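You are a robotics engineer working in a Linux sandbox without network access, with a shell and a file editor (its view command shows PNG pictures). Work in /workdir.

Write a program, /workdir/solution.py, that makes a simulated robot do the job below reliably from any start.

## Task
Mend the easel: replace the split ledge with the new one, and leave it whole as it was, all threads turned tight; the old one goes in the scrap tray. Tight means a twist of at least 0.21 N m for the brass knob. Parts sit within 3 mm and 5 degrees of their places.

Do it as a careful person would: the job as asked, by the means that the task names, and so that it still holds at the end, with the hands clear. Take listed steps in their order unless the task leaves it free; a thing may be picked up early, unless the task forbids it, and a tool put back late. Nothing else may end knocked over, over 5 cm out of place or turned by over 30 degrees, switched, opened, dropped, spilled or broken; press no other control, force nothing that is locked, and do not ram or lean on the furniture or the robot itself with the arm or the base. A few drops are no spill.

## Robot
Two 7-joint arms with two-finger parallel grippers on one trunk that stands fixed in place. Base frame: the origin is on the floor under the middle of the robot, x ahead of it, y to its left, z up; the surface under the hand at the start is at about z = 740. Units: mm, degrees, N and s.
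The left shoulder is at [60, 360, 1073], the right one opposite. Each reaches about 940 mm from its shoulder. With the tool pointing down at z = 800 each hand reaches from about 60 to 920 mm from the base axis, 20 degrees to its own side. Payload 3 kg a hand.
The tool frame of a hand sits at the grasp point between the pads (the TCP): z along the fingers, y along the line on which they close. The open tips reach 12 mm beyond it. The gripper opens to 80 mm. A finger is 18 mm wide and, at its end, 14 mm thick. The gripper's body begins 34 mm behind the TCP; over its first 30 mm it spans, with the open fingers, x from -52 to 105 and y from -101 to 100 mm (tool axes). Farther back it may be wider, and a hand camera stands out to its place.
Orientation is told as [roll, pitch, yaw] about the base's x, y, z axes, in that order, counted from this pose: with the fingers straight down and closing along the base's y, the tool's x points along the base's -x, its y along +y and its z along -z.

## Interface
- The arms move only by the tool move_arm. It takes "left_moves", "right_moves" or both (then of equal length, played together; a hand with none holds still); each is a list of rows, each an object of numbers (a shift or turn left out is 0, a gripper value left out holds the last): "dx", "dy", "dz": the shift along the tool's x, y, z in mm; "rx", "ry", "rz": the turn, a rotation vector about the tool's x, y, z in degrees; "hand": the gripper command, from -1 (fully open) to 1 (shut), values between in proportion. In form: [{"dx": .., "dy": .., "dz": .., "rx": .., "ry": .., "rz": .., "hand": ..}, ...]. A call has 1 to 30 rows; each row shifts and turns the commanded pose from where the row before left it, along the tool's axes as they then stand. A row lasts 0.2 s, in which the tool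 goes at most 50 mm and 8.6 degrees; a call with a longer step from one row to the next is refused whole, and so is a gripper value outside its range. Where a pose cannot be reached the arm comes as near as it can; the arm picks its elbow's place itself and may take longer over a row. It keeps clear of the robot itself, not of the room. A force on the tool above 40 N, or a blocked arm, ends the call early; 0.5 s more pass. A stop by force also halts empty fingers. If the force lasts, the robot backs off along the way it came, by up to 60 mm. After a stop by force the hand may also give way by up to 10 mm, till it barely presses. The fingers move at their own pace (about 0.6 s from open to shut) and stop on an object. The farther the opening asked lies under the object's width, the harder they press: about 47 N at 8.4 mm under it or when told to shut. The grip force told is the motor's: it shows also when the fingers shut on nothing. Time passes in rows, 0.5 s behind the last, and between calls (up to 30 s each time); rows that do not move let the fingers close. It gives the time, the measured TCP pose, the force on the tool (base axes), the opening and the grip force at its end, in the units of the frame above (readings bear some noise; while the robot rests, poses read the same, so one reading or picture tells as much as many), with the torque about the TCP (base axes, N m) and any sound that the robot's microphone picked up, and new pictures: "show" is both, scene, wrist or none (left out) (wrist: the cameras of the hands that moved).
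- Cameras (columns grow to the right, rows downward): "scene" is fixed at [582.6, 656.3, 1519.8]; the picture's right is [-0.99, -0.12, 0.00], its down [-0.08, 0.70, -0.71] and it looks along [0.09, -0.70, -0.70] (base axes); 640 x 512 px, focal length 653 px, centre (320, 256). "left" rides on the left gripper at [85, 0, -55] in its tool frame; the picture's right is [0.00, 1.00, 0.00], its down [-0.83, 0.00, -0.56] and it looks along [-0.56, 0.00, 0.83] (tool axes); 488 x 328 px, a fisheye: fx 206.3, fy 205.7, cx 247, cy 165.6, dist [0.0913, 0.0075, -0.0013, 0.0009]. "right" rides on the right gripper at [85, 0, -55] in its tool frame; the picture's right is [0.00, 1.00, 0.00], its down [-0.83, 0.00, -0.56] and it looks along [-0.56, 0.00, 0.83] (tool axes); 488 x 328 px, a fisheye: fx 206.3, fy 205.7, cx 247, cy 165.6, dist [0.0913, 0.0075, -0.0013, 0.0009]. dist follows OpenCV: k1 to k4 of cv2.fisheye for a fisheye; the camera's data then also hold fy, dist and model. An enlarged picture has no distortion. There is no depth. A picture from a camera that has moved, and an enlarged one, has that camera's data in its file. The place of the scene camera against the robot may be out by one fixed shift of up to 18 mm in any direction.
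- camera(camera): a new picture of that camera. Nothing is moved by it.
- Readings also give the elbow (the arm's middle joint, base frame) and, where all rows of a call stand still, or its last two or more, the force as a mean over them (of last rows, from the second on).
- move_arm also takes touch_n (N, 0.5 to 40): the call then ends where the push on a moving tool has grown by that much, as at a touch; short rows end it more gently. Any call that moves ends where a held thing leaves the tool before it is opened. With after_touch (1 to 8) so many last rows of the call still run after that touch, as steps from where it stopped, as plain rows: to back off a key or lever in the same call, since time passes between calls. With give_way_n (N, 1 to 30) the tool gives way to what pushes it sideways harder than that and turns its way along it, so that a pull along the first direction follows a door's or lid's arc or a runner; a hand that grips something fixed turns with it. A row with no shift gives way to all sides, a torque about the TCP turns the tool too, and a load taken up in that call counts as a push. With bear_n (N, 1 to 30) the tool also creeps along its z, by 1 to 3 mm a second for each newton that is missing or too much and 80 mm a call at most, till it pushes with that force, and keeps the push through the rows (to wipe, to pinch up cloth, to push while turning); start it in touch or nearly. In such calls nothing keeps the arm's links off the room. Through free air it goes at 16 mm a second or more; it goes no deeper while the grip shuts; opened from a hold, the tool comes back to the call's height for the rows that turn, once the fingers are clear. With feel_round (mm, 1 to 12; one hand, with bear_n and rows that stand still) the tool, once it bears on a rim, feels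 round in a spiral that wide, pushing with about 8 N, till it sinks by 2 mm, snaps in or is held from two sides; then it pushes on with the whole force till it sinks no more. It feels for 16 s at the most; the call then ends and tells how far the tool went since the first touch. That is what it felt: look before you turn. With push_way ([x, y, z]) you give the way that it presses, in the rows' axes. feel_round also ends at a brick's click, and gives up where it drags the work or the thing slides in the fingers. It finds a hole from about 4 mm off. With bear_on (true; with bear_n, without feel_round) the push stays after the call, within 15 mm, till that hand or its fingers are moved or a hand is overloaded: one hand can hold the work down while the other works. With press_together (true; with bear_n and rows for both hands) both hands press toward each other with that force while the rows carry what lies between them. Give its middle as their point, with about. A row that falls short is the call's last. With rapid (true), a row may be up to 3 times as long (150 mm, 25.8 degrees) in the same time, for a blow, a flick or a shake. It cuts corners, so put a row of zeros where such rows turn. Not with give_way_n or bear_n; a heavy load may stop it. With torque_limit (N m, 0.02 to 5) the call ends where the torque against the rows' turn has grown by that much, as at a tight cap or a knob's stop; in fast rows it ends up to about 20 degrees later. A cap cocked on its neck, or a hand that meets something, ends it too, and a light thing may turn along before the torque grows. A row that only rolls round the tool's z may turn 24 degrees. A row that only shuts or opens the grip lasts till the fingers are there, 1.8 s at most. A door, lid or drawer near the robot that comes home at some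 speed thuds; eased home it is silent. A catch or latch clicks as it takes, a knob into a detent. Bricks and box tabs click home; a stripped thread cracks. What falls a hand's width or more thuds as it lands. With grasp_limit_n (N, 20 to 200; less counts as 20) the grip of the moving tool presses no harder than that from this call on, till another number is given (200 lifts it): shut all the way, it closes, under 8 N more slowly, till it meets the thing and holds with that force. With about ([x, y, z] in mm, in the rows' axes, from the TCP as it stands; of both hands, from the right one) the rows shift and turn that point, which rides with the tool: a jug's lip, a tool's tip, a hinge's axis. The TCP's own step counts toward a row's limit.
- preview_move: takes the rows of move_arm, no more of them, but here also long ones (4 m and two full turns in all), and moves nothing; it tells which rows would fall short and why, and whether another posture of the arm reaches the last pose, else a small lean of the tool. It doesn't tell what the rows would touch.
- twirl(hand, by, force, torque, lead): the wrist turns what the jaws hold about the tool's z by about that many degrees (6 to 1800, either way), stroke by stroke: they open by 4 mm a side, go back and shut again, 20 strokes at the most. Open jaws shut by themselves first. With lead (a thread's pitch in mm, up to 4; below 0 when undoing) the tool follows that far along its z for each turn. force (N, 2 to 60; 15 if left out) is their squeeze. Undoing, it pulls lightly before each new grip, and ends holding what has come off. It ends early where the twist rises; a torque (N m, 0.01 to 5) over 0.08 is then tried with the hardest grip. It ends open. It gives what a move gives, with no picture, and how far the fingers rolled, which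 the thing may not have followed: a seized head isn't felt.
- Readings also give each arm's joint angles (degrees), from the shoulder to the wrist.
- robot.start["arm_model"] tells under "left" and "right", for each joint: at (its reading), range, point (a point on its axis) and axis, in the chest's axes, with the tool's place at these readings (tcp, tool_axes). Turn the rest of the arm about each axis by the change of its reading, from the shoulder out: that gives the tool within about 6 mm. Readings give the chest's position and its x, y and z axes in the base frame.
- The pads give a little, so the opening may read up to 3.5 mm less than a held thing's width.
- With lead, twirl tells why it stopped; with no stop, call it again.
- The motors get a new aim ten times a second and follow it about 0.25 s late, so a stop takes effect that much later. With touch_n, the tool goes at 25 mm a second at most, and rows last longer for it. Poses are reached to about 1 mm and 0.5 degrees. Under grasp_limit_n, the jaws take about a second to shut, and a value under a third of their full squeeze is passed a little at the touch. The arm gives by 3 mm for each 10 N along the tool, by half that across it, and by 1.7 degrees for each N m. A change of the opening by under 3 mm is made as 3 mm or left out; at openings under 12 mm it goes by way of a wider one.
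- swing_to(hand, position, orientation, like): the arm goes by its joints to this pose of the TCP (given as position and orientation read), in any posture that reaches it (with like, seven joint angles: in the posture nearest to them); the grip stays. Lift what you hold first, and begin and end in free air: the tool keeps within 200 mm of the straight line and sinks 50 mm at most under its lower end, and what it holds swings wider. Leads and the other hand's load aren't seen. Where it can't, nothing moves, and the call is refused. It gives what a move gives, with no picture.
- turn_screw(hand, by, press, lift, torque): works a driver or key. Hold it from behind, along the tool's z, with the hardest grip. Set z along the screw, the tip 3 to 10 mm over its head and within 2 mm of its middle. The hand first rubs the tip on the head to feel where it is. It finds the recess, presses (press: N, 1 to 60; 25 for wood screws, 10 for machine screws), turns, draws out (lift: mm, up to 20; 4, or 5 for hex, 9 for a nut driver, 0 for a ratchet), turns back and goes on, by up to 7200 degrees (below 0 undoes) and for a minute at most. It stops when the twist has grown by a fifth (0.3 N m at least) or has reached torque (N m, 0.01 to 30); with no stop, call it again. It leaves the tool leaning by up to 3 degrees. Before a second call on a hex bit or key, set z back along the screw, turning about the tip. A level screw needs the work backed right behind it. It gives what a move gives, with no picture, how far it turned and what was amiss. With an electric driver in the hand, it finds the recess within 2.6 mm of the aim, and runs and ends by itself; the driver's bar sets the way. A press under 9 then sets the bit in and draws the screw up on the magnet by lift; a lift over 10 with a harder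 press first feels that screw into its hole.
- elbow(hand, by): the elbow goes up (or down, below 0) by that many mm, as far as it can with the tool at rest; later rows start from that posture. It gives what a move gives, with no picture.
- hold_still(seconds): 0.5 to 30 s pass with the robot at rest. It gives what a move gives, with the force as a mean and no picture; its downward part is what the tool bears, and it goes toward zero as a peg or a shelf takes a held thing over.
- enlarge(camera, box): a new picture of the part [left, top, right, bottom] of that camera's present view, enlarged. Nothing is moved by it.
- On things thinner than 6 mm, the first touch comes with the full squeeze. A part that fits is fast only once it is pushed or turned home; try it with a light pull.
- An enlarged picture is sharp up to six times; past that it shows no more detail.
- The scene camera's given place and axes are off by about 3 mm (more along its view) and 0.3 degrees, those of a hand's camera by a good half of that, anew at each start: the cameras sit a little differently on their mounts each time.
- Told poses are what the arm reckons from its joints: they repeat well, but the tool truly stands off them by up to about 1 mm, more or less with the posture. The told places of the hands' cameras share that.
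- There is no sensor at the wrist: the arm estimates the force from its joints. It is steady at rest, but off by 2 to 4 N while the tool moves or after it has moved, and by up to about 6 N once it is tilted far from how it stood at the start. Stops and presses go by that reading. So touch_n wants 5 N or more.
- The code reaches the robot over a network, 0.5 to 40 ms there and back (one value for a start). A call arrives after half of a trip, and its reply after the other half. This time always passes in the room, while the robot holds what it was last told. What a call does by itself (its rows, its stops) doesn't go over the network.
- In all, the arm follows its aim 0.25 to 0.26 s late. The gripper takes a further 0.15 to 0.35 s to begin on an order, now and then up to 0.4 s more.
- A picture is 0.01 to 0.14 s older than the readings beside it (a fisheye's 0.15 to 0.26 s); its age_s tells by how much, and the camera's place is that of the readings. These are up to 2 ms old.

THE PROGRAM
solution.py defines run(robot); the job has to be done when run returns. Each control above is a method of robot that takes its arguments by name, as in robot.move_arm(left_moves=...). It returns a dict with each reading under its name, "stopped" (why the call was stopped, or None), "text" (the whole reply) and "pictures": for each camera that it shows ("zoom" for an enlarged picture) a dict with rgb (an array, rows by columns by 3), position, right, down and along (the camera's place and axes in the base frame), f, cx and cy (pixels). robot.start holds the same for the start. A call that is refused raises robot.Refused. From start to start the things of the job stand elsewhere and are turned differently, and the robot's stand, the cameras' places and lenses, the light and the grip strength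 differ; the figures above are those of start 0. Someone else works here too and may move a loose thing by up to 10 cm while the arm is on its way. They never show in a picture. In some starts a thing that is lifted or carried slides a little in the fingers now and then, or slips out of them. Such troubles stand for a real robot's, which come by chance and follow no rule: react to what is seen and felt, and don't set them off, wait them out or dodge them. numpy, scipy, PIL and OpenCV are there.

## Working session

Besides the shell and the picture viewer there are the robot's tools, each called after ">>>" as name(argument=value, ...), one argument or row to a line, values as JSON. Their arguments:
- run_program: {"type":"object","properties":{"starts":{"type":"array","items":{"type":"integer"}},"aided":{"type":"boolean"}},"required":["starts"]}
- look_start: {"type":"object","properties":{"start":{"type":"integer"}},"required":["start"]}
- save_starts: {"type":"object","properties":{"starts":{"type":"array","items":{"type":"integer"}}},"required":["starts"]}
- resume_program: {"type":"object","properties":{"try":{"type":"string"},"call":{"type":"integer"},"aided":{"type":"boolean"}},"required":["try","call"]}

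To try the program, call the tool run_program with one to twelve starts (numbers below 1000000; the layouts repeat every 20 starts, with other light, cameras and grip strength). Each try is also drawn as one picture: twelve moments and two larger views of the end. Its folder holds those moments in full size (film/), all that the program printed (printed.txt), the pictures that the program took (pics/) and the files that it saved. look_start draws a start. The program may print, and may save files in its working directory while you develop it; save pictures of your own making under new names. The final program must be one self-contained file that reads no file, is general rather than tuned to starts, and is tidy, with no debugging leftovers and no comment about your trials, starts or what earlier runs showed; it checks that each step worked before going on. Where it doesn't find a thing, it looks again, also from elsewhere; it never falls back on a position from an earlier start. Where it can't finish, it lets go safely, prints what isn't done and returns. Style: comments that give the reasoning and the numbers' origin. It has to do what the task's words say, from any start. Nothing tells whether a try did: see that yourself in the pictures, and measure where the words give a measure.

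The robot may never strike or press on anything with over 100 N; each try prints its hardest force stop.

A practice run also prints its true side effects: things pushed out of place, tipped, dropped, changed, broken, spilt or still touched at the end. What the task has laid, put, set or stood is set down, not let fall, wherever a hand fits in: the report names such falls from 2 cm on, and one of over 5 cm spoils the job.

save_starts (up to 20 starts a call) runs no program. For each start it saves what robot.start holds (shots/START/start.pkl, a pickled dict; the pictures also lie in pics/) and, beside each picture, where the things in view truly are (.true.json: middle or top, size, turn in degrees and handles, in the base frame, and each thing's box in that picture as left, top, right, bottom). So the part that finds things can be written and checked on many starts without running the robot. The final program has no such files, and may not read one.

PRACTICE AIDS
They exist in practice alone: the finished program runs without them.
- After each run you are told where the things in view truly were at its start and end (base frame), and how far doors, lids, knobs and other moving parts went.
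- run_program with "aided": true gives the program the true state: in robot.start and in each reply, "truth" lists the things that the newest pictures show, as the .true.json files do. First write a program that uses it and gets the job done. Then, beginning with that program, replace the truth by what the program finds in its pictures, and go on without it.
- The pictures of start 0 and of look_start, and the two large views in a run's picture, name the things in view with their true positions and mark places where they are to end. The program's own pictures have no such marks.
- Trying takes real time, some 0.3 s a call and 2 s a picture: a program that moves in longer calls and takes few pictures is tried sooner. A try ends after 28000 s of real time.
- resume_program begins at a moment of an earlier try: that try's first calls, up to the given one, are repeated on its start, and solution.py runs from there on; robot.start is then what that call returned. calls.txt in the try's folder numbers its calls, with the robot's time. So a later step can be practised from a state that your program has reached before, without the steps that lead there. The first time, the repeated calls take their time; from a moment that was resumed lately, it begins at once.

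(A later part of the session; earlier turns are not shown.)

View /workdir/dev/scenes12.png

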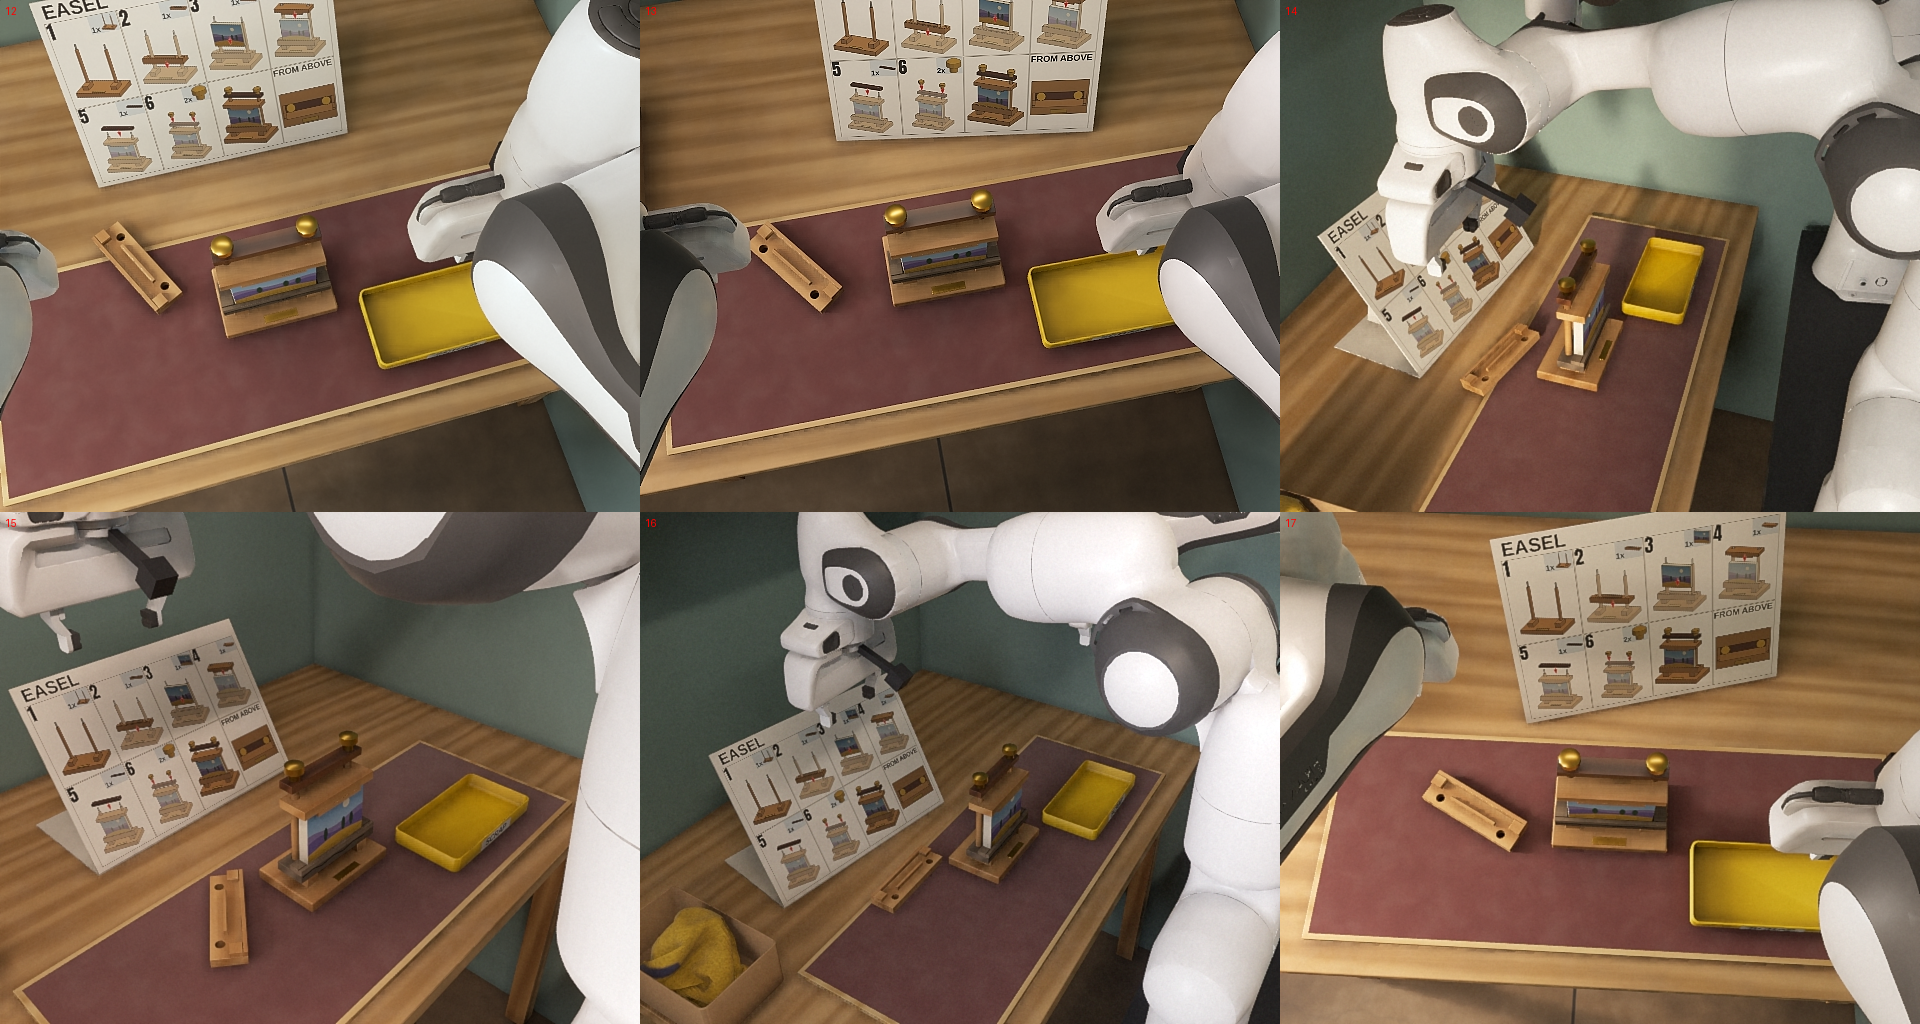

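```bash
cd /workdir; cat shots/14/pics/000_left.true.json; echo; cat > solution.py <<'EOF'
import numpy as np, pickle
from PIL import Image
def proj(p, X):
    d=np.array(X)-p['position']
    z=d@p['along']
    return p['cx']+p['f']*(d@p['right'])/z, p['cy']+p['f']*(d@p['down'])/z
def run(robot):
    s=robot.start
    print(s['truth'])
    p=s['pictures']['scene']
    T={t['name']:t for t in s['truth']} if isinstance(s['truth'],list) else {}
    def z(X,half,name):
        u,v=proj(p,X)
        r=robot.enlarge(camera='scene',box=[int(u-half*1.25),int(v-half),int(u+half*1.25),int(v+half)])
        q=r['pictures']['zoom']
        print({k:(v if k!='rgb' else v.shape) for k,v in q.items()}, r.keys())
    c=np.array(T['crown bar']['centre'])
    z(c+[0,0,-70],100,'e')
    z(c+[0,0,0],45,'e')
    z(c+[0,0,-130],55,'e')
    z(T['new ledge']['centre'],55,'n')
    robot.enlarge(camera='scene',box=[0,170,240,400])
EOF
```

```text
{"time_s": 0.0, "things": [{"name": "new ledge", "centre": [646.0, 102.0, 759.0], "size": [160.0, 48.0, 22.0], "yaw": 74.0, "tilt": 11, "foot_top_z": [740.0, 779.0], "box": [132, 82, 206, 125]}, {"name": "little canvas", "centre": [502.0, 35.0, 844.0], "size": [120.0, 16.0, 90.0], "yaw": -90.0, "tilt": 0, "foot_top_z": [799.0, 889.0], "box": [128, 34, 149, 48]}, {"name": "canvas holder", "centre": [511.0, 35.0, 892.0], "size": [144.0, 48.0, 21.0], "yaw": -90.0, "tilt": 0, "foot_top_z": [882.0, 903.0], "box": [45, 29, 138, 80]}, {"name": "crown bar", "centre": [522.0, 35.0, 927.0], "size": [144.0, 24.0, 12.0], "yaw": -90.0, "tilt": 0, "foot_top_z": [921.0, 933.0], "box": [43, 46, 126, 81]}, {"name": "brass knob", "centre": [522.0, 90.0, 945.0], "size": [28.0, 28.0, 25.0], "yaw": -90.0, "tilt": 0, "foot_top_z": [933.0, 958.0], "box": [85, 47, 114, 75]}, {"name":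 "brass knob", "centre": [522.0, -20.0, 945.0], "size": [28.0, 28.0, 25.0], "yaw": -90.0, "tilt": 0, "foot_top_z": [933.0, 958.0], "box": [30, 60, 56, 87]}, {"name": "split ledge", "centre": [511.0, 35.0, 796.0], "size": [160.0, 48.0, 22.0], "yaw": -90.0, "tilt": 0, "foot_top_z": [785.0, 807.0], "box": [125, 29, 165, 61]}, {"name": "easel scrap", "top": [417.0, -200.0, 753.0], "size": [224.0, 114.0], "yaw": -90.0}, {"name": "leaflet", "centre": [840.0, -46.0, 873.0], "size": [420.0, 193.0, 265.0], "yaw": -97.0, "tilt": 0, "foot_top_z": [740.0, 1005.0], "box": [27, 130, 208, 275]}]}
```

>>> run_program(
  starts=[1],
  aided=true,
)

```text
start 1: the program ran to its end; ended at 0 s after 5 calls; force stops 0; side effects: none; picture: runs/002_start1/film.png
truly, at the start (base frame, mm): new ledge middle [662.0, 224.0, 760.0], turned -8.0 degrees; little canvas middle [653.0, 35.0, 844.0], turned -90.0 degrees; canvas holder middle [661.0, 35.0, 892.0], turned -90.0 degrees; crown bar middle [672.0, 35.0, 927.0], turned -90.0 degrees; brass knob middle [672.0, 90.0, 945.0], turned -90.0 degrees; brass knob middle [672.0, -20.0, 945.0], turned -90.0 degrees; split ledge middle [661.0, 35.0, 796.0], turned -90.0 degrees; easel scrap top [567.0, -200.0, 753.0], turned -90.0 degrees; easel foot middle [667.0, 35.0, 845.0], turned -90.0 degrees; repair job board middle [627.0, 35.0, 744.0], turned -90.0 degrees
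truly, at the end (base frame, mm): new ledge middle [662.0, 224.0, 760.0], turned -8.0 degrees; little canvas middle [653.0, 35.0, 844.0], turned -90.0 degrees; canvas holder middle [661.0, 35.0, 892.0], turned -90.0 degrees; crown bar middle [672.0, 35.0, 927.0], turned -90.0 degrees; brass knob middle [672.0, 90.0, 945.0], turned -90.0 degrees; brass knob middle [672.0, -20.0, 945.0], turned -90.0 degrees; split ledge middle [661.0, 35.0, 796.0], turned -90.0 degrees; easel scrap top [567.0, -200.0, 753.0], turned -90.0 degrees; easel foot middle [667.0, 35.0, 845.0], turned -90.0 degrees; repair job board middle [627.0, 35.0, 744.0], turned -90.0 degrees
older', 'centre': [661.0, 35.0, 892.0], 'size': [144.0, 48.0, 21.0], 'yaw': -90.0, 'tilt': 0, 'foot_top_z': [882.0, 903.0]}, {'name': 'crown bar', 'centre': [672.0, 35.0, 927.0], 'size': [144.0, 24.0, 12.0], 'yaw': -90.0, 'tilt': 0, 'foot_top_z': [921.0, 933.0]}, {'name': 'brass knob', 'centre': [672.0, 90.0, 945.0], 'size': [28.0, 28.0, 25.0], 'yaw': -90.0, 'tilt': 0, 'foot_top_z': [933.0, 958.0]}, {'name': 'brass knob', 'centre': [672.0, -20.0, 945.0], 'size': [28.0, 28.0, 25.0], 'yaw': -90.0, 'tilt': 0, 'foot_top_z': [933.0, 958.0]}, {'name': 'split ledge', 'centre': [661.0, 35.0, 796.0], 'size': [160.0, 48.0, 22.0], 'yaw': -90.0, 'tilt': 0, 'foot_top_z': [785.0, 807.0]}, {'name': 'easel scrap', 'top': [567.0, -200.0, 753.0], 'size': [224.0, 114.0], 'yaw': -90.0}, {'name': 'easel foot', 'centre': [667.0, 35.0, 845.0], 'size': [170.0, 110.0, 193.0], 'yaw': -90.0, 'tilt': 0, 'foot_top_z': [749.0, 942.0]}, {'name': 'repair job board', 'centre': [627.0, 35.0, 744.0], 'size': [860.0, 330.0, 9.0], 'yaw': -90.0, 'tilt': 0, 'foot_top_z': [740.0, 749.0]}]
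{'position': array([ 161. ,  669.5, 1150.5]), 'right': array([-0.8706, -0.4919,  0.    ]), 'down': array([-0.1187,  0.21  , -0.9705]), 'along': array([ 0.4774, -0.8449, -0.2412]), 'f': 1481.4, 'cx': 553.0, 'cy': 99.8, 'age_s': 0.103, 'rgb': (512, 640, 3)} dict_keys(['stopped', 'text', '2.56 times; it has an f, cx and cy of its own', 'truth', 'pictures'])
{'position': array([ 161. ,  669.5, 1150.5]), 'right': array([-0.8706, -0.4919,  0.    ]), 'down': array([-0.1187,  0.21  , -0.9705]), 'along': array([ 0.4774, -0.8449, -0.2412]), 'f': 3277.5, 'cx': 843.9, 'cy': 171.0, 'age_s': 0.079, 'rgb': (512, 640, 3)} dict_keys(['stopped', 'text', '5.66 times; it has an f, cx and cy of its own', 'truth', 'pictures'])
{'position': array([ 161. ,  669.5, 1150.5]), 'right': array([-0.8706, -0.4919,  0.    ]), 'down': array([-0.1187,  0.21  , -0.9705]), 'along': array([ 0.4774, -0.8449, -0.2412]), 'f': 2693.5, 'cx': 736.6, 'cy': -204.8, 'age_s': 0.099, 'rgb': (512, 640, 3)} dict_keys(['stopped', 'text', '4.65 times; it has an f, cx and cy of its own', 'truth', 'pictures'])
{'position': array([ 161. ,  669.5, 1150.5]), 'right': array([-0.8706, -0.4919,  0.    ]), 'down': array([-0.1187,  0.21  , -0.9705]), 'along': array([ 0.4774, -0.8449, -0.2412]), 'f': 2693.5, 'cx': 1146.2, 'cy': -600.4, 'age_s': 0.109, 'rgb': (512, 640, 3)} dict_keys(['stopped', 'text', '4.65 times; it has an f, cx and cy of its own', 'truth', 'pictures'])
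```

```bash
cd /workdir; ls -R runs/002_start1; cat runs/002_start1/calls.txt; python3 -c "
from PIL import Image
import glob
fs=sorted(glob.glob('runs/002_start1/pics/*zoom*.png'))
im=Image.new('RGB',(1920,1024))
for i,f in enumerate(fs): im.paste(Image.open(f),((i%3)*640,(i//3)*512))
im.save('dev/m.png')"
```

```text
runs/002_start1:
calls.txt
film
film.png
pics
printed.txt
solution.py

runs/002_start1/film:
00_0s.png
01_0s.png
02_0s.png
03_0s.png
04_0s.png
05_0s.png
06_0s.png
07_0s.png
08_0s.png
09_0s.png
10_0s.png
11_0s.png

runs/002_start1/pics:
000_left.json
000_left.png
000_right.json
000_right.png
000_scene.json
000_scene.png
001_zoom.json
001_zoom.png
002_zoom.json
002_zoom.png
003_zoom.json
003_zoom.png
004_zoom.json
004_zoom.png
005_zoom.json
005_zoom.png
1 0.0 s enlarge
2 0.1 s enlarge
3 0.1 s enlarge
4 0.1 s enlarge
5 0.1 s enlarge
```

View /workdir/dev/m.png

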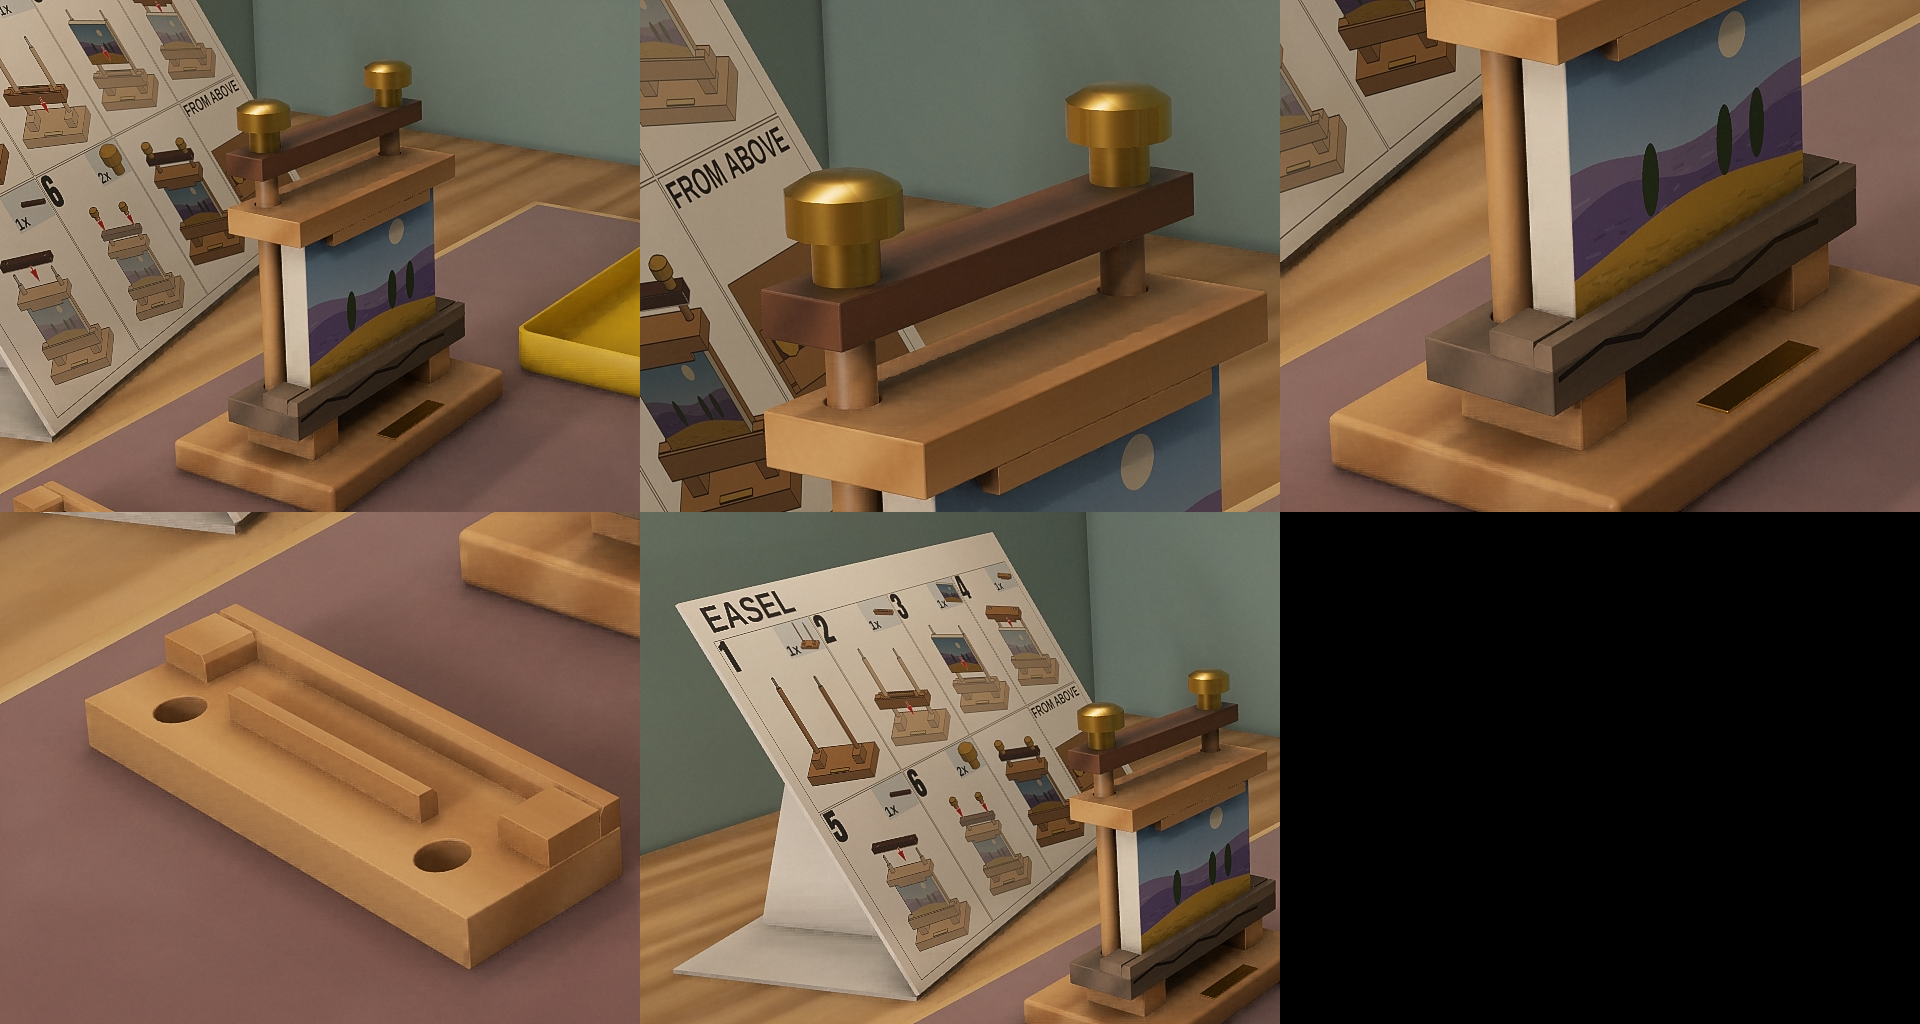

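```bash
cd /workdir; cat > dev/lib0.py <<'EOF'
import numpy as np, cv2, pickle, time
from scipy.spatial.transform import Rotation as Rot
np.set_printoptions(precision=2, suppress=True, linewidth=160)
DOWN = np.diag([-1.,1,-1])
def rot(r,p,y): return Rot.from_euler('xyz',[r,p,y],degrees=True).as_matrix()@DOWN
def proj(p, X):
    d=np.array(X,float)-p['position']
    x,y,z=d@p['right'],d@p['down'],d@p['along']
    if p.get('model')=='fisheye':
        r=np.hypot(x,y); t=np.arctan2(r,z); k=p['dist']
        td=t*(1+k[0]*t**2+k[1]*t**4+k[2]*t**6+k[3]*t**8)
        return p['cx']+p['f']*td*x/r, p['cy']+p['fy']*td*y/r
    return p['cx']+p['f']*x/z, p['cy']+p['f']*y/z
class B:
    def __init__(s,robot):
        s.r=robot; s.st=dict(robot.start); s.cam={}
        s.cam.update(robot.start.get('pictures') or {})
    def take(s,r,tag=''):
        s.st.update(r); s.cam.update(r.get('pictures') or {}); s.last=r
        return r
    def pose(s,h): return np.array(s.st[h+'_position']), rot(*s.st[h+'_orientation'])
    def say(s,h,tag=''):
        t=s.st
        print(tag,'t',t['time'],h,t[h+'_position'],t[h+'_orientation'],'F',t[h+'_ft_force'],'T',t[h+'_wrist_torque'],'w',t[h+'_gripper_width'],t[h+'_grip_force'],'q',t[h+'_joint angles'],'STOP' if t['stopped'] else '',t['stopped'] or '')
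    def go(s,h,p=None,R=None,step=40,turn=8,hand=None,tag='go',**kw):
        p0,R0=s.pose(h)
        p=p0 if p is None else np.array(p,float); R=R0 if R is None else R
        rv=Rot.from_matrix(R0.T@R).as_rotvec(degrees=True)
        n=max(1,int(np.ceil(max(np.linalg.norm(p-p0)/step,np.linalg.norm(rv)/turn))))
        rows=[];Rc=R0
        for i in range(n):
            d=Rc.T@(p-p0)/n
            row=dict(dx=d[0],dy=d[1],dz=d[2],rx=rv[0]/n,ry=rv[1]/n,rz=rv[2]/n)
            if hand is not None: row['hand']=hand
            rows.append({k:float(v) for k,v in row.items()}); Rc=Rc@Rot.from_rotvec(rv/n,degrees=True).as_matrix()
        for i in range(0,n,30):
            r=s.take(s.r.move_arm(**{h+'_moves':rows[i:i+30]},**kw))
            if r['stopped']: break
        s.say(h,tag+' '+str(p)); return r
    def grip(s,h,w,**kw):
        r=s.take(s.r.move_arm(**{h+'_moves':[{'hand':float(1-w/40)}]},**kw)); s.say(h,f'grip {w}'); return r
    def shot(s,c): return s.take(s.r.camera(camera=c))['pictures'][c]
    def zoom(s,c,X,half,fresh=True):
        p=s.shot(c) if (fresh and c!='scene') or c not in s.cam else s.cam[c]
        u,v=proj(p,X); H,W=p['rgb'].shape[:2]; a=W/H
        u=min(max(u,half*a),W-half*a); v=min(max(v,half),H-half)
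        r=s.r.enlarge(camera=c,box=[int(u-half*a),int(v-half),int(u+half*a),int(v+half)])
        return r['pictures']['zoom']
    def truth(s,name):
        return [t for t in s.st['truth'] if t['name']==name]
EOF
cat > dev/e1.py <<'EOF'
def run(robot):
    b=B(robot)
    c=np.array(b.truth('crown bar')[0]['centre']); E=np.array([c[0],c[1],0.])
    k=E+[0,55,0]
    b.go('right',[400,-300,1150],rot(0,0,0))
    b.go('left',E+[0,80,1040],rot(0,0,-90))
    print(b.last['text'])
    z=b.zoom('left',E+[0,0,930],70); print({a:(v if a!='rgb' else v.shape) for a,v in z.items()})
    b.zoom('scene',E+[0,80,1100],130)
    b.go('left',k+[0,0,985],rot(0,0,-90))
    b.go('left',k+[0,0,952],rot(0,0,-90),touch_n=10)
    z=b.zoom('left',k+[0,0,952],70)
    b.zoom('scene',k+[0,0,990],100)
    r=b.take(robot.twirl(hand='left',by=-1800,force=30,lead=-1.0)); print(r['text']); print(r.keys())
    b.zoom('scene',k+[0,0,960],60)
    z=b.zoom('left',k+[0,0,952],70)
    print(b.st['truth'])
EOF
cat dev/lib0.py dev/e1.py > solution.py
```

```text
(no output)
```

>>> run_program(
  starts=[1],
  aided=true,
)

```text
start 1: the program ran to its end; ended at 75 s after 14 calls; force stops 0; side effects: none; picture: runs/003_start1/film.png
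truly, at the start (base frame, mm): new ledge middle [662.0, 224.0, 760.0], turned -8.0 degrees; little canvas middle [653.0, 35.0, 844.0], turned -90.0 degrees; canvas holder middle [661.0, 35.0, 892.0], turned -90.0 degrees; crown bar middle [672.0, 35.0, 927.0], turned -90.0 degrees; brass knob middle [672.0, 90.0, 945.0], turned -90.0 degrees; brass knob middle [672.0, -20.0, 945.0], turned -90.0 degrees; split ledge middle [661.0, 35.0, 796.0], turned -90.0 degrees; easel scrap top [567.0, -200.0, 753.0], turned -90.0 degrees; easel foot middle [667.0, 35.0, 845.0], turned -90.0 degrees; repair job board middle [627.0, 35.0, 744.0], turned -90.0 degrees
truly, at the end (base frame, mm): new ledge middle [662.0, 224.0, 760.0], turned -8.0 degrees; little canvas middle [653.0, 35.0, 844.0], turned -90.0 degrees; canvas holder middle [661.0, 35.0, 892.0], turned -90.0 degrees; crown bar middle [672.0, 35.0, 927.0], turned -90.0 degrees; brass knob middle [672.0, 90.0, 948.0], turned 79.0 degrees; brass knob middle [672.0, -20.0, 945.0], turned -90.0 degrees; split ledge middle [661.0, 35.0, 796.0], turned -90.0 degrees; easel scrap top [567.0, -200.0, 753.0], turned -90.0 degrees; easel foot middle [667.0, 35.0, 845.0], turned -90.0 degrees; repair job board middle [627.0, 35.0, 744.0], turned -90.0 degrees; leaflet middle [970.0, -56.0, 873.0], turned -73.0 degrees; scrap tray middle [567.0, -200.0, 763.0], turned -90.0 degrees
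orce: [1.2, 0.9, 1.2]
right_mean force: [1.23, 0.74, 1.29]
right_wrist_torque: [-0.11, 0.2, 0.1]
right_gripper_width: 80.1
right_grip_force: 0.1
right_joint angles: [-5.5, -40.2, 12.4, 143.0, 8.1, 76.7, 2.0]
right_elbow: [-80.0, -329.0, 1365.9]
chest position: [-0.1, -0.0, 1073.0]
chest axes: [[1.0, 0.0, 0.0], [0.0, 1.0, 0.0], [0.0, 0.0, 1.0]]
fingers rolled: -890.0
strokes: 6
dict_keys(['stopped', 'text', 'time', 'left_position', 'left_orientation', 'left_ft_force', 'left_mean force', 'left_wrist_torque', 'left_gripper_width', 'left_grip_force', 'left_joint angles', 'left_elbow', 'right_position', 'right_orientation', 'right_ft_force', 'right_mean force', 'right_wrist_torque', 'right_gripper_width', 'right_grip_force', 'right_joint angles', 'right_elbow', 'chest position', 'chest axes', 'fingers rolled', 'strokes', 'truth', 'pictures'])
[{'name': 'new ledge', 'centre': [662.0, 224.0, 760.0], 'size': [160.0, 48.0, 22.0], 'yaw': -8.0, 'tilt': 0, 'foot_top_z': [749.0, 771.0]}, {'name': 'little canvas', 'centre': [653.0, 35.0, 844.0], 'size': [120.0, 16.0, 90.0], 'yaw': -90.0, 'tilt': 0, 'foot_top_z': [799.0, 889.0]}, {'name': 'canvas holder', 'centre': [661.0, 35.0, 892.0], 'size': [144.0, 48.0, 21.0], 'yaw': -90.0, 'tilt': 0, 'foot_top_z': [882.0, 903.0]}, {'name': 'crown bar', 'centre': [672.0, 35.0, 927.0], 'size': [144.0, 24.0, 12.0], 'yaw': -90.0, 'tilt': 0, 'foot_top_z': [921.0, 933.0]}, {'name': 'brass knob', 'centre': [672.0, 90.0, 948.0], 'size': [28.0, 28.0, 25.0], 'yaw': 79.0, 'tilt': 0, 'foot_top_z': [935.0, 960.0]}, {'name': 'brass knob', 'centre': [672.0, -20.0, 945.0], 'size': [28.0, 28.0, 25.0], 'yaw': -90.0, 'tilt': 0, 'foot_top_z': [933.0, 958.0]}, {'name': 'split ledge', 'centre': [661.0, 35.0, 796.0], 'size': [160.0, 48.0, 22.0], 'yaw': -90.0, 'tilt': 0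, 'foot_top_z': [785.0, 807.0]}, {'name': 'easel scrap', 'top': [567.0, -200.0, 753.0], 'size': [224.0, 114.0], 'yaw': -90.0}, {'name': 'easel foot', 'centre': [667.0, 35.0, 845.0], 'size': [170.0, 110.0, 193.0], 'yaw': -90.0, 'tilt': 0, 'foot_top_z': [749.0, 942.0]}, {'name': 'repair job board', 'centre': [627.0, 35.0, 744.0], 'size': [860.0, 330.0, 9.0], 'yaw': -90.0, 'tilt': 0, 'foot_top_z': [740.0, 749.0]}, {'name': 'leaflet', 'centre': [970.0, -56.0, 873.0], 'size': [420.0, 193.0, 265.0], 'yaw': -73.0, 'tilt': 0, 'foot_top_z': [740.0, 1005.0]}, {'name': 'scrap tray', 'centre': [567.0, -200.0, 763.0], 'size': [230.0, 120.0, 28.0], 'yaw': -90.0, 'tilt': 0, 'foot_top_z': [749.0, 777.0]}]
```

```bash
cd /workdir; cat > dev/m.py <<'EOF'
import sys,glob
from PIL import Image, ImageDraw
# usage: m.py cols pattern...
cols=int(sys.argv[1]); fs=[]
for p in sys.argv[2:]: fs+=sorted(glob.glob(p))
ims=[Image.open(f).convert('RGB') for f in fs]
W=max(i.width for i in ims); H=max(i.height for i in ims)
im=Image.new('RGB',(W*min(cols,len(ims)),H*((len(ims)+cols-1)//cols)))
for i,(f,p) in enumerate(zip(fs,ims)):
    ImageDraw.Draw(p).text((4,4),f.split('/')[-1],fill='cyan'); im.paste(p,((i%cols)*W,(i//cols)*H))
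im.save('dev/m.png'); print(im.size,len(fs))
EOF
cut -c1-330 runs/003_start1/printed.txt | grep -v '^right_\|^chest' | head -50; cat runs/003_start1/calls.txt; python3 dev/m.py 3 'runs/003_start1/pics/*zoom.png'
```

```text
go [ 400. -300. 1150.] t 1.6 right [399.3, -299.9, 1150.5] [0.2, 0.0, 0.1] F [-0.1, -0.5, 1.4] T [0.02, -0.03, -0.07] w 80.1 0.0 q [-5.5, -40.2, 12.2, 143.0, 8.3, 76.7, 1.8]  
go [ 672.  115. 1040.] t 4.5 left [671.9, 115.0, 1040.2] [0.0, 0.1, -90.1] F [-0.2, 0.7, -0.6] T [0.21, -0.13, 0.1] w 80.1 0.0 q [9.0, 21.5, 14.9, 94.7, -6.0, 64.7, -64.6]  
time: 4.5
left_position: [671.9, 115.0, 1040.2]
left_orientation: [0.0, 0.1, -90.1]
left_ft_force: [-0.2, 0.7, -0.6]
left_wrist_torque: [0.21, -0.13, 0.1]
left_gripper_width: 80.1
left_grip_force: 0.0
left_joint angles: [9.0, 21.5, 14.9, 94.7, -6.0, 64.7, -64.6]
left_elbow: [244.0, 309.0, 1338.3]
left joints allow a turn about the tool's z of: [150.0, -190.0]
{'position': array([ 671.6,  201.4, 1095.2]), 'right': array([ 1., -0., -0.]), 'down': array([-0.  , -0.83,  0.56]), 'along': array([-0.  , -0.56, -0.83]), 'f': 418.5, 'cx': 242.4, 'cy': 149.1, 'age_s': 0.216, 'rgb': (488, 488, 3)}
go [672.  90. 985.] t 5.5 left [671.9, 89.7, 985.1] [0.0, 0.1, -89.9] F [0.1, -1.0, 0.9] T [0.04, 0.14, -0.08] w 80.1 0.0 q [11.1, 26.3, 14.9, 95.9, -7.7, 58.8, -61.4]  
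go [672.  90. 952.] t 7.3 left [672.2, 89.6, 951.6] [0.0, 0.1, -89.9] F [-0.6, 0.2, 0.4] T [0.05, 0.06, 0.2] w 80.1 0.0 q [11.2, 28.6, 14.6, 97.4, -8.5, 55.1, -60.9]  
time: 75.0
left_position: [671.7, 89.7, 954.3]
left_orientation: [0.1, -0.7, 80.1]
left_ft_force: [-0.8, -0.9, 1.4]
left_mean force: [-0.73, -0.93, 1.25]
left_wrist_torque: [0.19, 0.14, -0.01]
left_gripper_width: 42.0
left_grip_force: 0.0
left_joint angles: [31.7, 28.0, -8.9, 97.3, 4.2, 55.3, 101.5]
left_elbow: [254.1, 255.0, 1314.1]
fingers rolled: -890.0
strokes: 6
dict_keys(['stopped', 'text', 'time', 'left_position', 'left_orientation', 'left_ft_force', 'left_mean force', 'left_wrist_torque', 'left_gripper_width', 'left_grip_force', 'left_joint angles', 'left_elbow', 'right_position', 'right_orientation', 'right_ft_force', 'right_mean force', 'right_wrist_torque', 'right_gripper_width', 
[{'name': 'new ledge', 'centre': [662.0, 224.0, 760.0], 'size': [160.0, 48.0, 22.0], 'yaw': -8.0, 'tilt': 0, 'foot_top_z': [749.0, 771.0]}, {'name': 'little canvas', 'centre': [653.0, 35.0, 844.0], 'size': [120.0, 16.0, 90.0], 'yaw': -90.0, 'tilt': 0, 'foot_top_z': [799.0, 889.0]}, {'name': 'canvas holder', 'centre': [661.0, 35.
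1 1.6 s move_arm
2 4.5 s move_arm
3 4.5 s camera
4 4.5 s enlarge
5 4.5 s enlarge
6 5.5 s move_arm
7 7.3 s move_arm
8 7.3 s camera
9 7.3 s enlarge
10 7.3 s enlarge
11 75.0 s twirl
12 75.0 s enlarge
13 75.0 s camera
14 75.1 s enlarge
(1920, 1024) 6
```

View /workdir/dev/m.png

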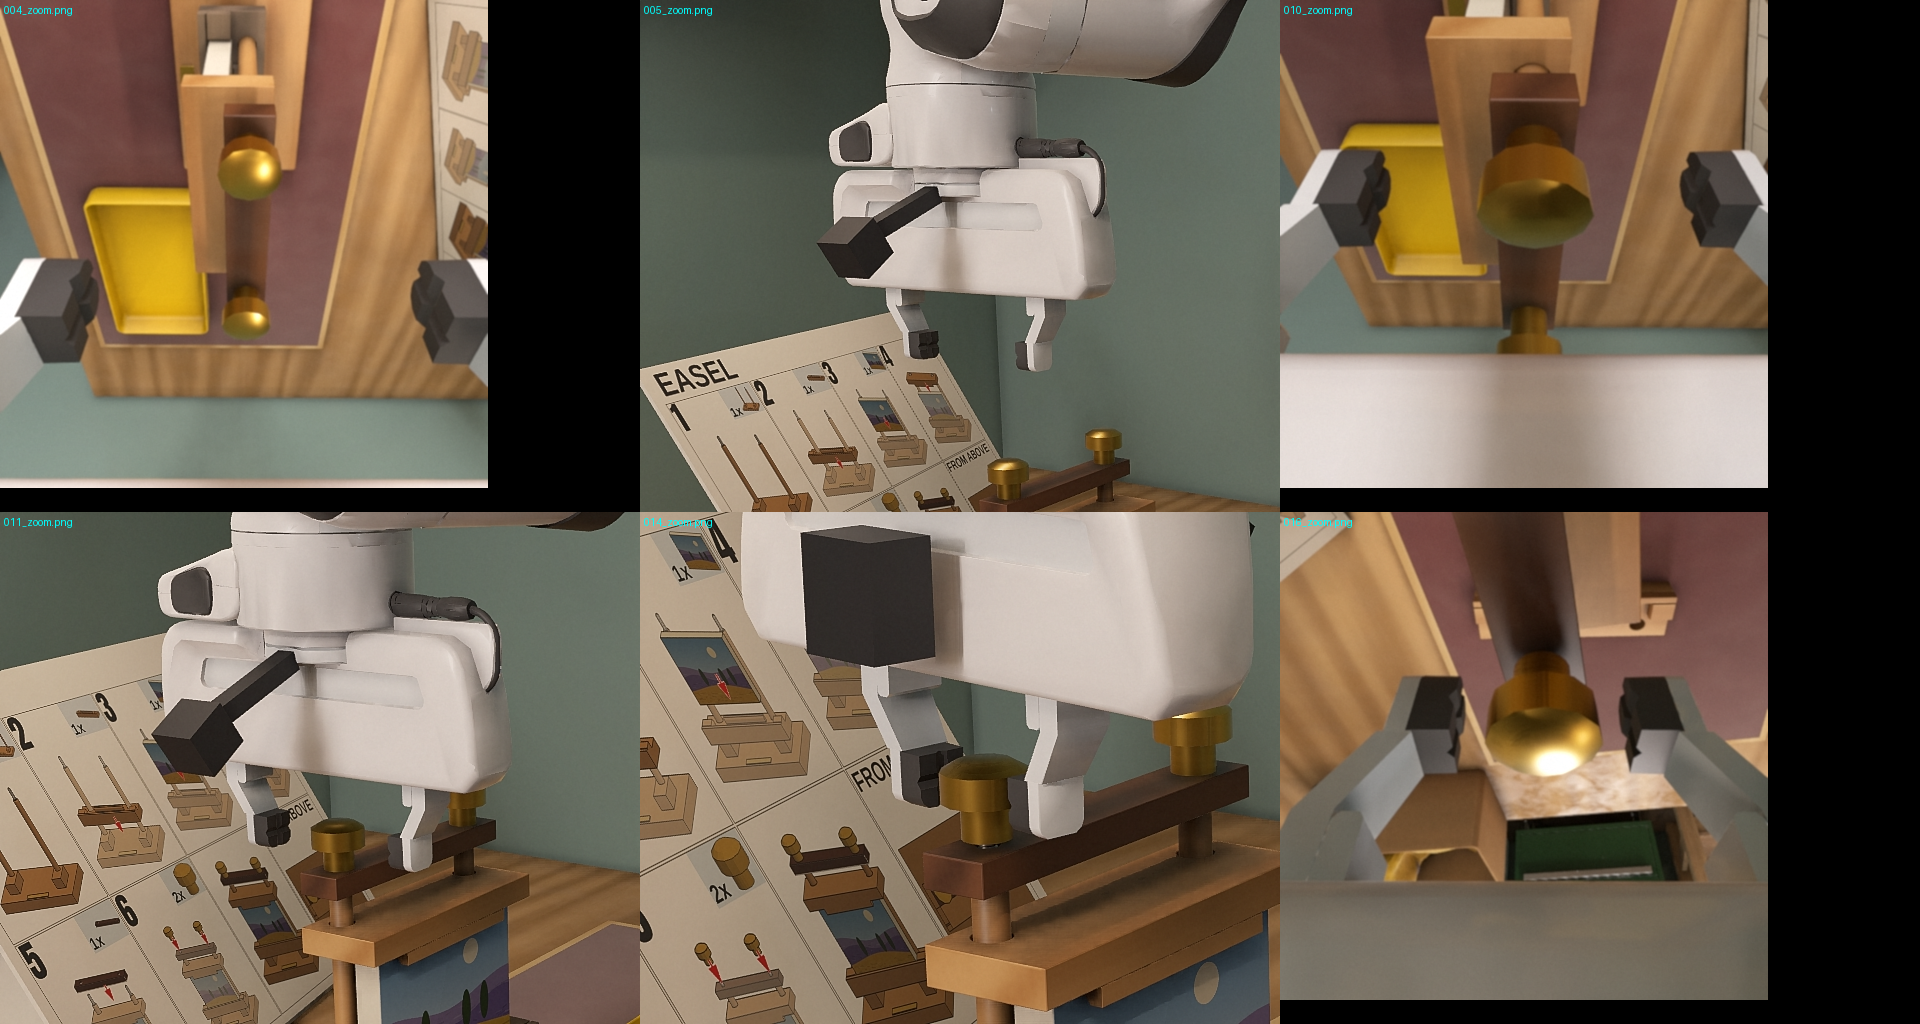

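```bash
cd /workdir; cat > dev/e2.py <<'EOF'
def run(robot):
    b=B(robot)
    E=np.array([672,35,0.])
    k=E+[0,55,0]
    def tr(n):
        b.shot('scene'); print('   truth',[(t['centre'],t['yaw'],t['tilt']) for t in b.truth(n)])
    for i in range(5):
        t0=time.time()
        r=b.take(robot.twirl(hand='left',by=-1800,force=30,lead=-1.0)); b.say('left',f"twirl {r['fingers rolled']} {r['strokes']}"); print([l for l in r['text'].split('\n') if not l.startswith(('left_','right_','chest'))], time.time()-t0)
        tr('brass knob')
        if r['stopped']: break
    b.zoom('scene',k+[0,0,960],50)
    p,R=b.pose('left')
    b.go('left',p+[0,0,30],step=10)
    b.zoom('scene',k+[0,0,960],50)
    b.zoom('left',p+[0,0,30],70)
    tr('brass knob')
EOF
cat dev/lib0.py dev/e2.py > solution.py
```

```text
(no output)
```

>>> resume_program(
  try="003_start1",
  call=11,
  aided=true,
)

```text
start 1: the program ran to its end; ended at 199 s after 10 calls; force stops 0; side effects: easel knob0 is still touched; picture: runs/004_start1/film.png
truly, at the start (base frame, mm): new ledge middle [662.0, 224.0, 760.0], turned -8.0 degrees; little canvas middle [653.0, 35.0, 844.0], turned -90.0 degrees; canvas holder middle [661.0, 35.0, 892.0], turned -90.0 degrees; crown bar middle [672.0, 35.0, 927.0], turned -90.0 degrees; brass knob middle [672.0, 90.0, 945.0], turned -90.0 degrees; brass knob middle [672.0, -20.0, 945.0], turned -90.0 degrees; split ledge middle [661.0, 35.0, 796.0], turned -90.0 degrees; easel scrap top [567.0, -200.0, 753.0], turned -90.0 degrees; easel foot middle [667.0, 35.0, 845.0], turned -90.0 degrees; repair job board middle [627.0, 35.0, 744.0], turned -90.0 degrees
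truly, at the end (base frame, mm): new ledge middle [662.0, 224.0, 760.0], turned -8.0 degrees; little canvas middle [653.0, 35.0, 844.0], turned -90.0 degrees; canvas holder middle [661.0, 35.0, 892.0], turned -90.0 degrees; crown bar middle [672.0, 35.0, 927.0], turned -90.0 degrees; brass knob middle [672.0, 90.0, 987.0], turned 80.0 degrees; brass knob middle [672.0, -20.0, 945.0], turned -90.0 degrees; split ledge middle [661.0, 35.0, 796.0], turned -90.0 degrees; easel scrap top [567.0, -200.0, 753.0], turned -90.0 degrees; easel foot middle [667.0, 35.0, 845.0], turned -90.0 degrees; repair job board middle [627.0, 35.0, 744.0], turned -90.0 degrees; leaflet middle [970.0, -56.0, 873.0], turned -73.0 degrees; scrap tray middle [567.0, -200.0, 763.0], turned -90.0 degrees
twirl -900.0 6 t 151.9 left [671.8, 90.3, 956.6] [0.6, -0.7, 80.0] F [0.2, -1.1, 0.0] T [0.18, 0.23, 0.01] w 42.0 0.1 q [30.7, 28.0, -7.9, 96.7, 3.8, 56.3, 101.6]  
['time: 151.9', 'fingers rolled: -900.0', 'strokes: 6'] 83.56150531768799
   truth [([672.0, 90.0, 950.0], -100.0, 0), ([672.0, -20.0, 945.0], -90.0, 0)]
twirl -540.0 4 t 198.0 left [671.8, 89.9, 963.1] [0.4, -0.4, 80.4] F [1.1, -0.4, 0.6] T [0.12, 0.14, -0.07] w 26.9 27.2 q [30.4, 27.4, -7.6, 96.6, 3.8, 56.8, 101.9] STOP it has come off its thread and is still held
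['time: 198.0', 'fingers rolled: -540.0', 'strokes: 4', 'stopped: it has come off its thread and is still held'] 52.49856925010681
   truth [([672.0, 90.0, 957.0], 80.0, 2), ([672.0, -20.0, 945.0], -90.0, 0)]
go [671.8  89.9 993.1] t 199.2 left [671.8, 89.9, 993.3] [0.5, -0.4, 80.4] F [0.3, -0.7, -1.7] T [0.14, 0.21, -0.02] w 26.9 39.4 q [30.5, 25.5, -7.7, 95.0, 3.5, 60.4, 102.1]  
   truth [([672.0, 90.0, 987.0], 80.0, 2), ([672.0, -20.0, 945.0], -90.0, 0)]
```

```bash
cd /workdir; ls runs; d=runs/$(ls runs | tail -1); cut -c1-400 $d/printed.txt; python3 dev/m.py 3 "$d/pics/*zoom.png"
```

```text
002_start1
003_start1
004_start1
twirl -900.0 6 t 151.9 left [671.8, 90.3, 956.6] [0.6, -0.7, 80.0] F [0.2, -1.1, 0.0] T [0.18, 0.23, 0.01] w 42.0 0.1 q [30.7, 28.0, -7.9, 96.7, 3.8, 56.3, 101.6]  
['time: 151.9', 'fingers rolled: -900.0', 'strokes: 6'] 83.56150531768799
   truth [([672.0, 90.0, 950.0], -100.0, 0), ([672.0, -20.0, 945.0], -90.0, 0)]
twirl -540.0 4 t 198.0 left [671.8, 89.9, 963.1] [0.4, -0.4, 80.4] F [1.1, -0.4, 0.6] T [0.12, 0.14, -0.07] w 26.9 27.2 q [30.4, 27.4, -7.6, 96.6, 3.8, 56.8, 101.9] STOP it has come off its thread and is still held
['time: 198.0', 'fingers rolled: -540.0', 'strokes: 4', 'stopped: it has come off its thread and is still held'] 52.49856925010681
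   truth [([672.0, 90.0, 957.0], 80.0, 2), ([672.0, -20.0, 945.0], -90.0, 0)]
go [671.8  89.9 993.1] t 199.2 left [671.8, 89.9, 993.3] [0.5, -0.4, 80.4] F [0.3, -0.7, -1.7] T [0.14, 0.21, -0.02] w 26.9 39.4 q [30.5, 25.5, -7.7, 95.0, 3.5, 60.4, 102.1]  
   truth [([672.0, 90.0, 987.0], 80.0, 2), ([672.0, -20.0, 945.0], -90.0, 0)]
(1920, 512) 3
```

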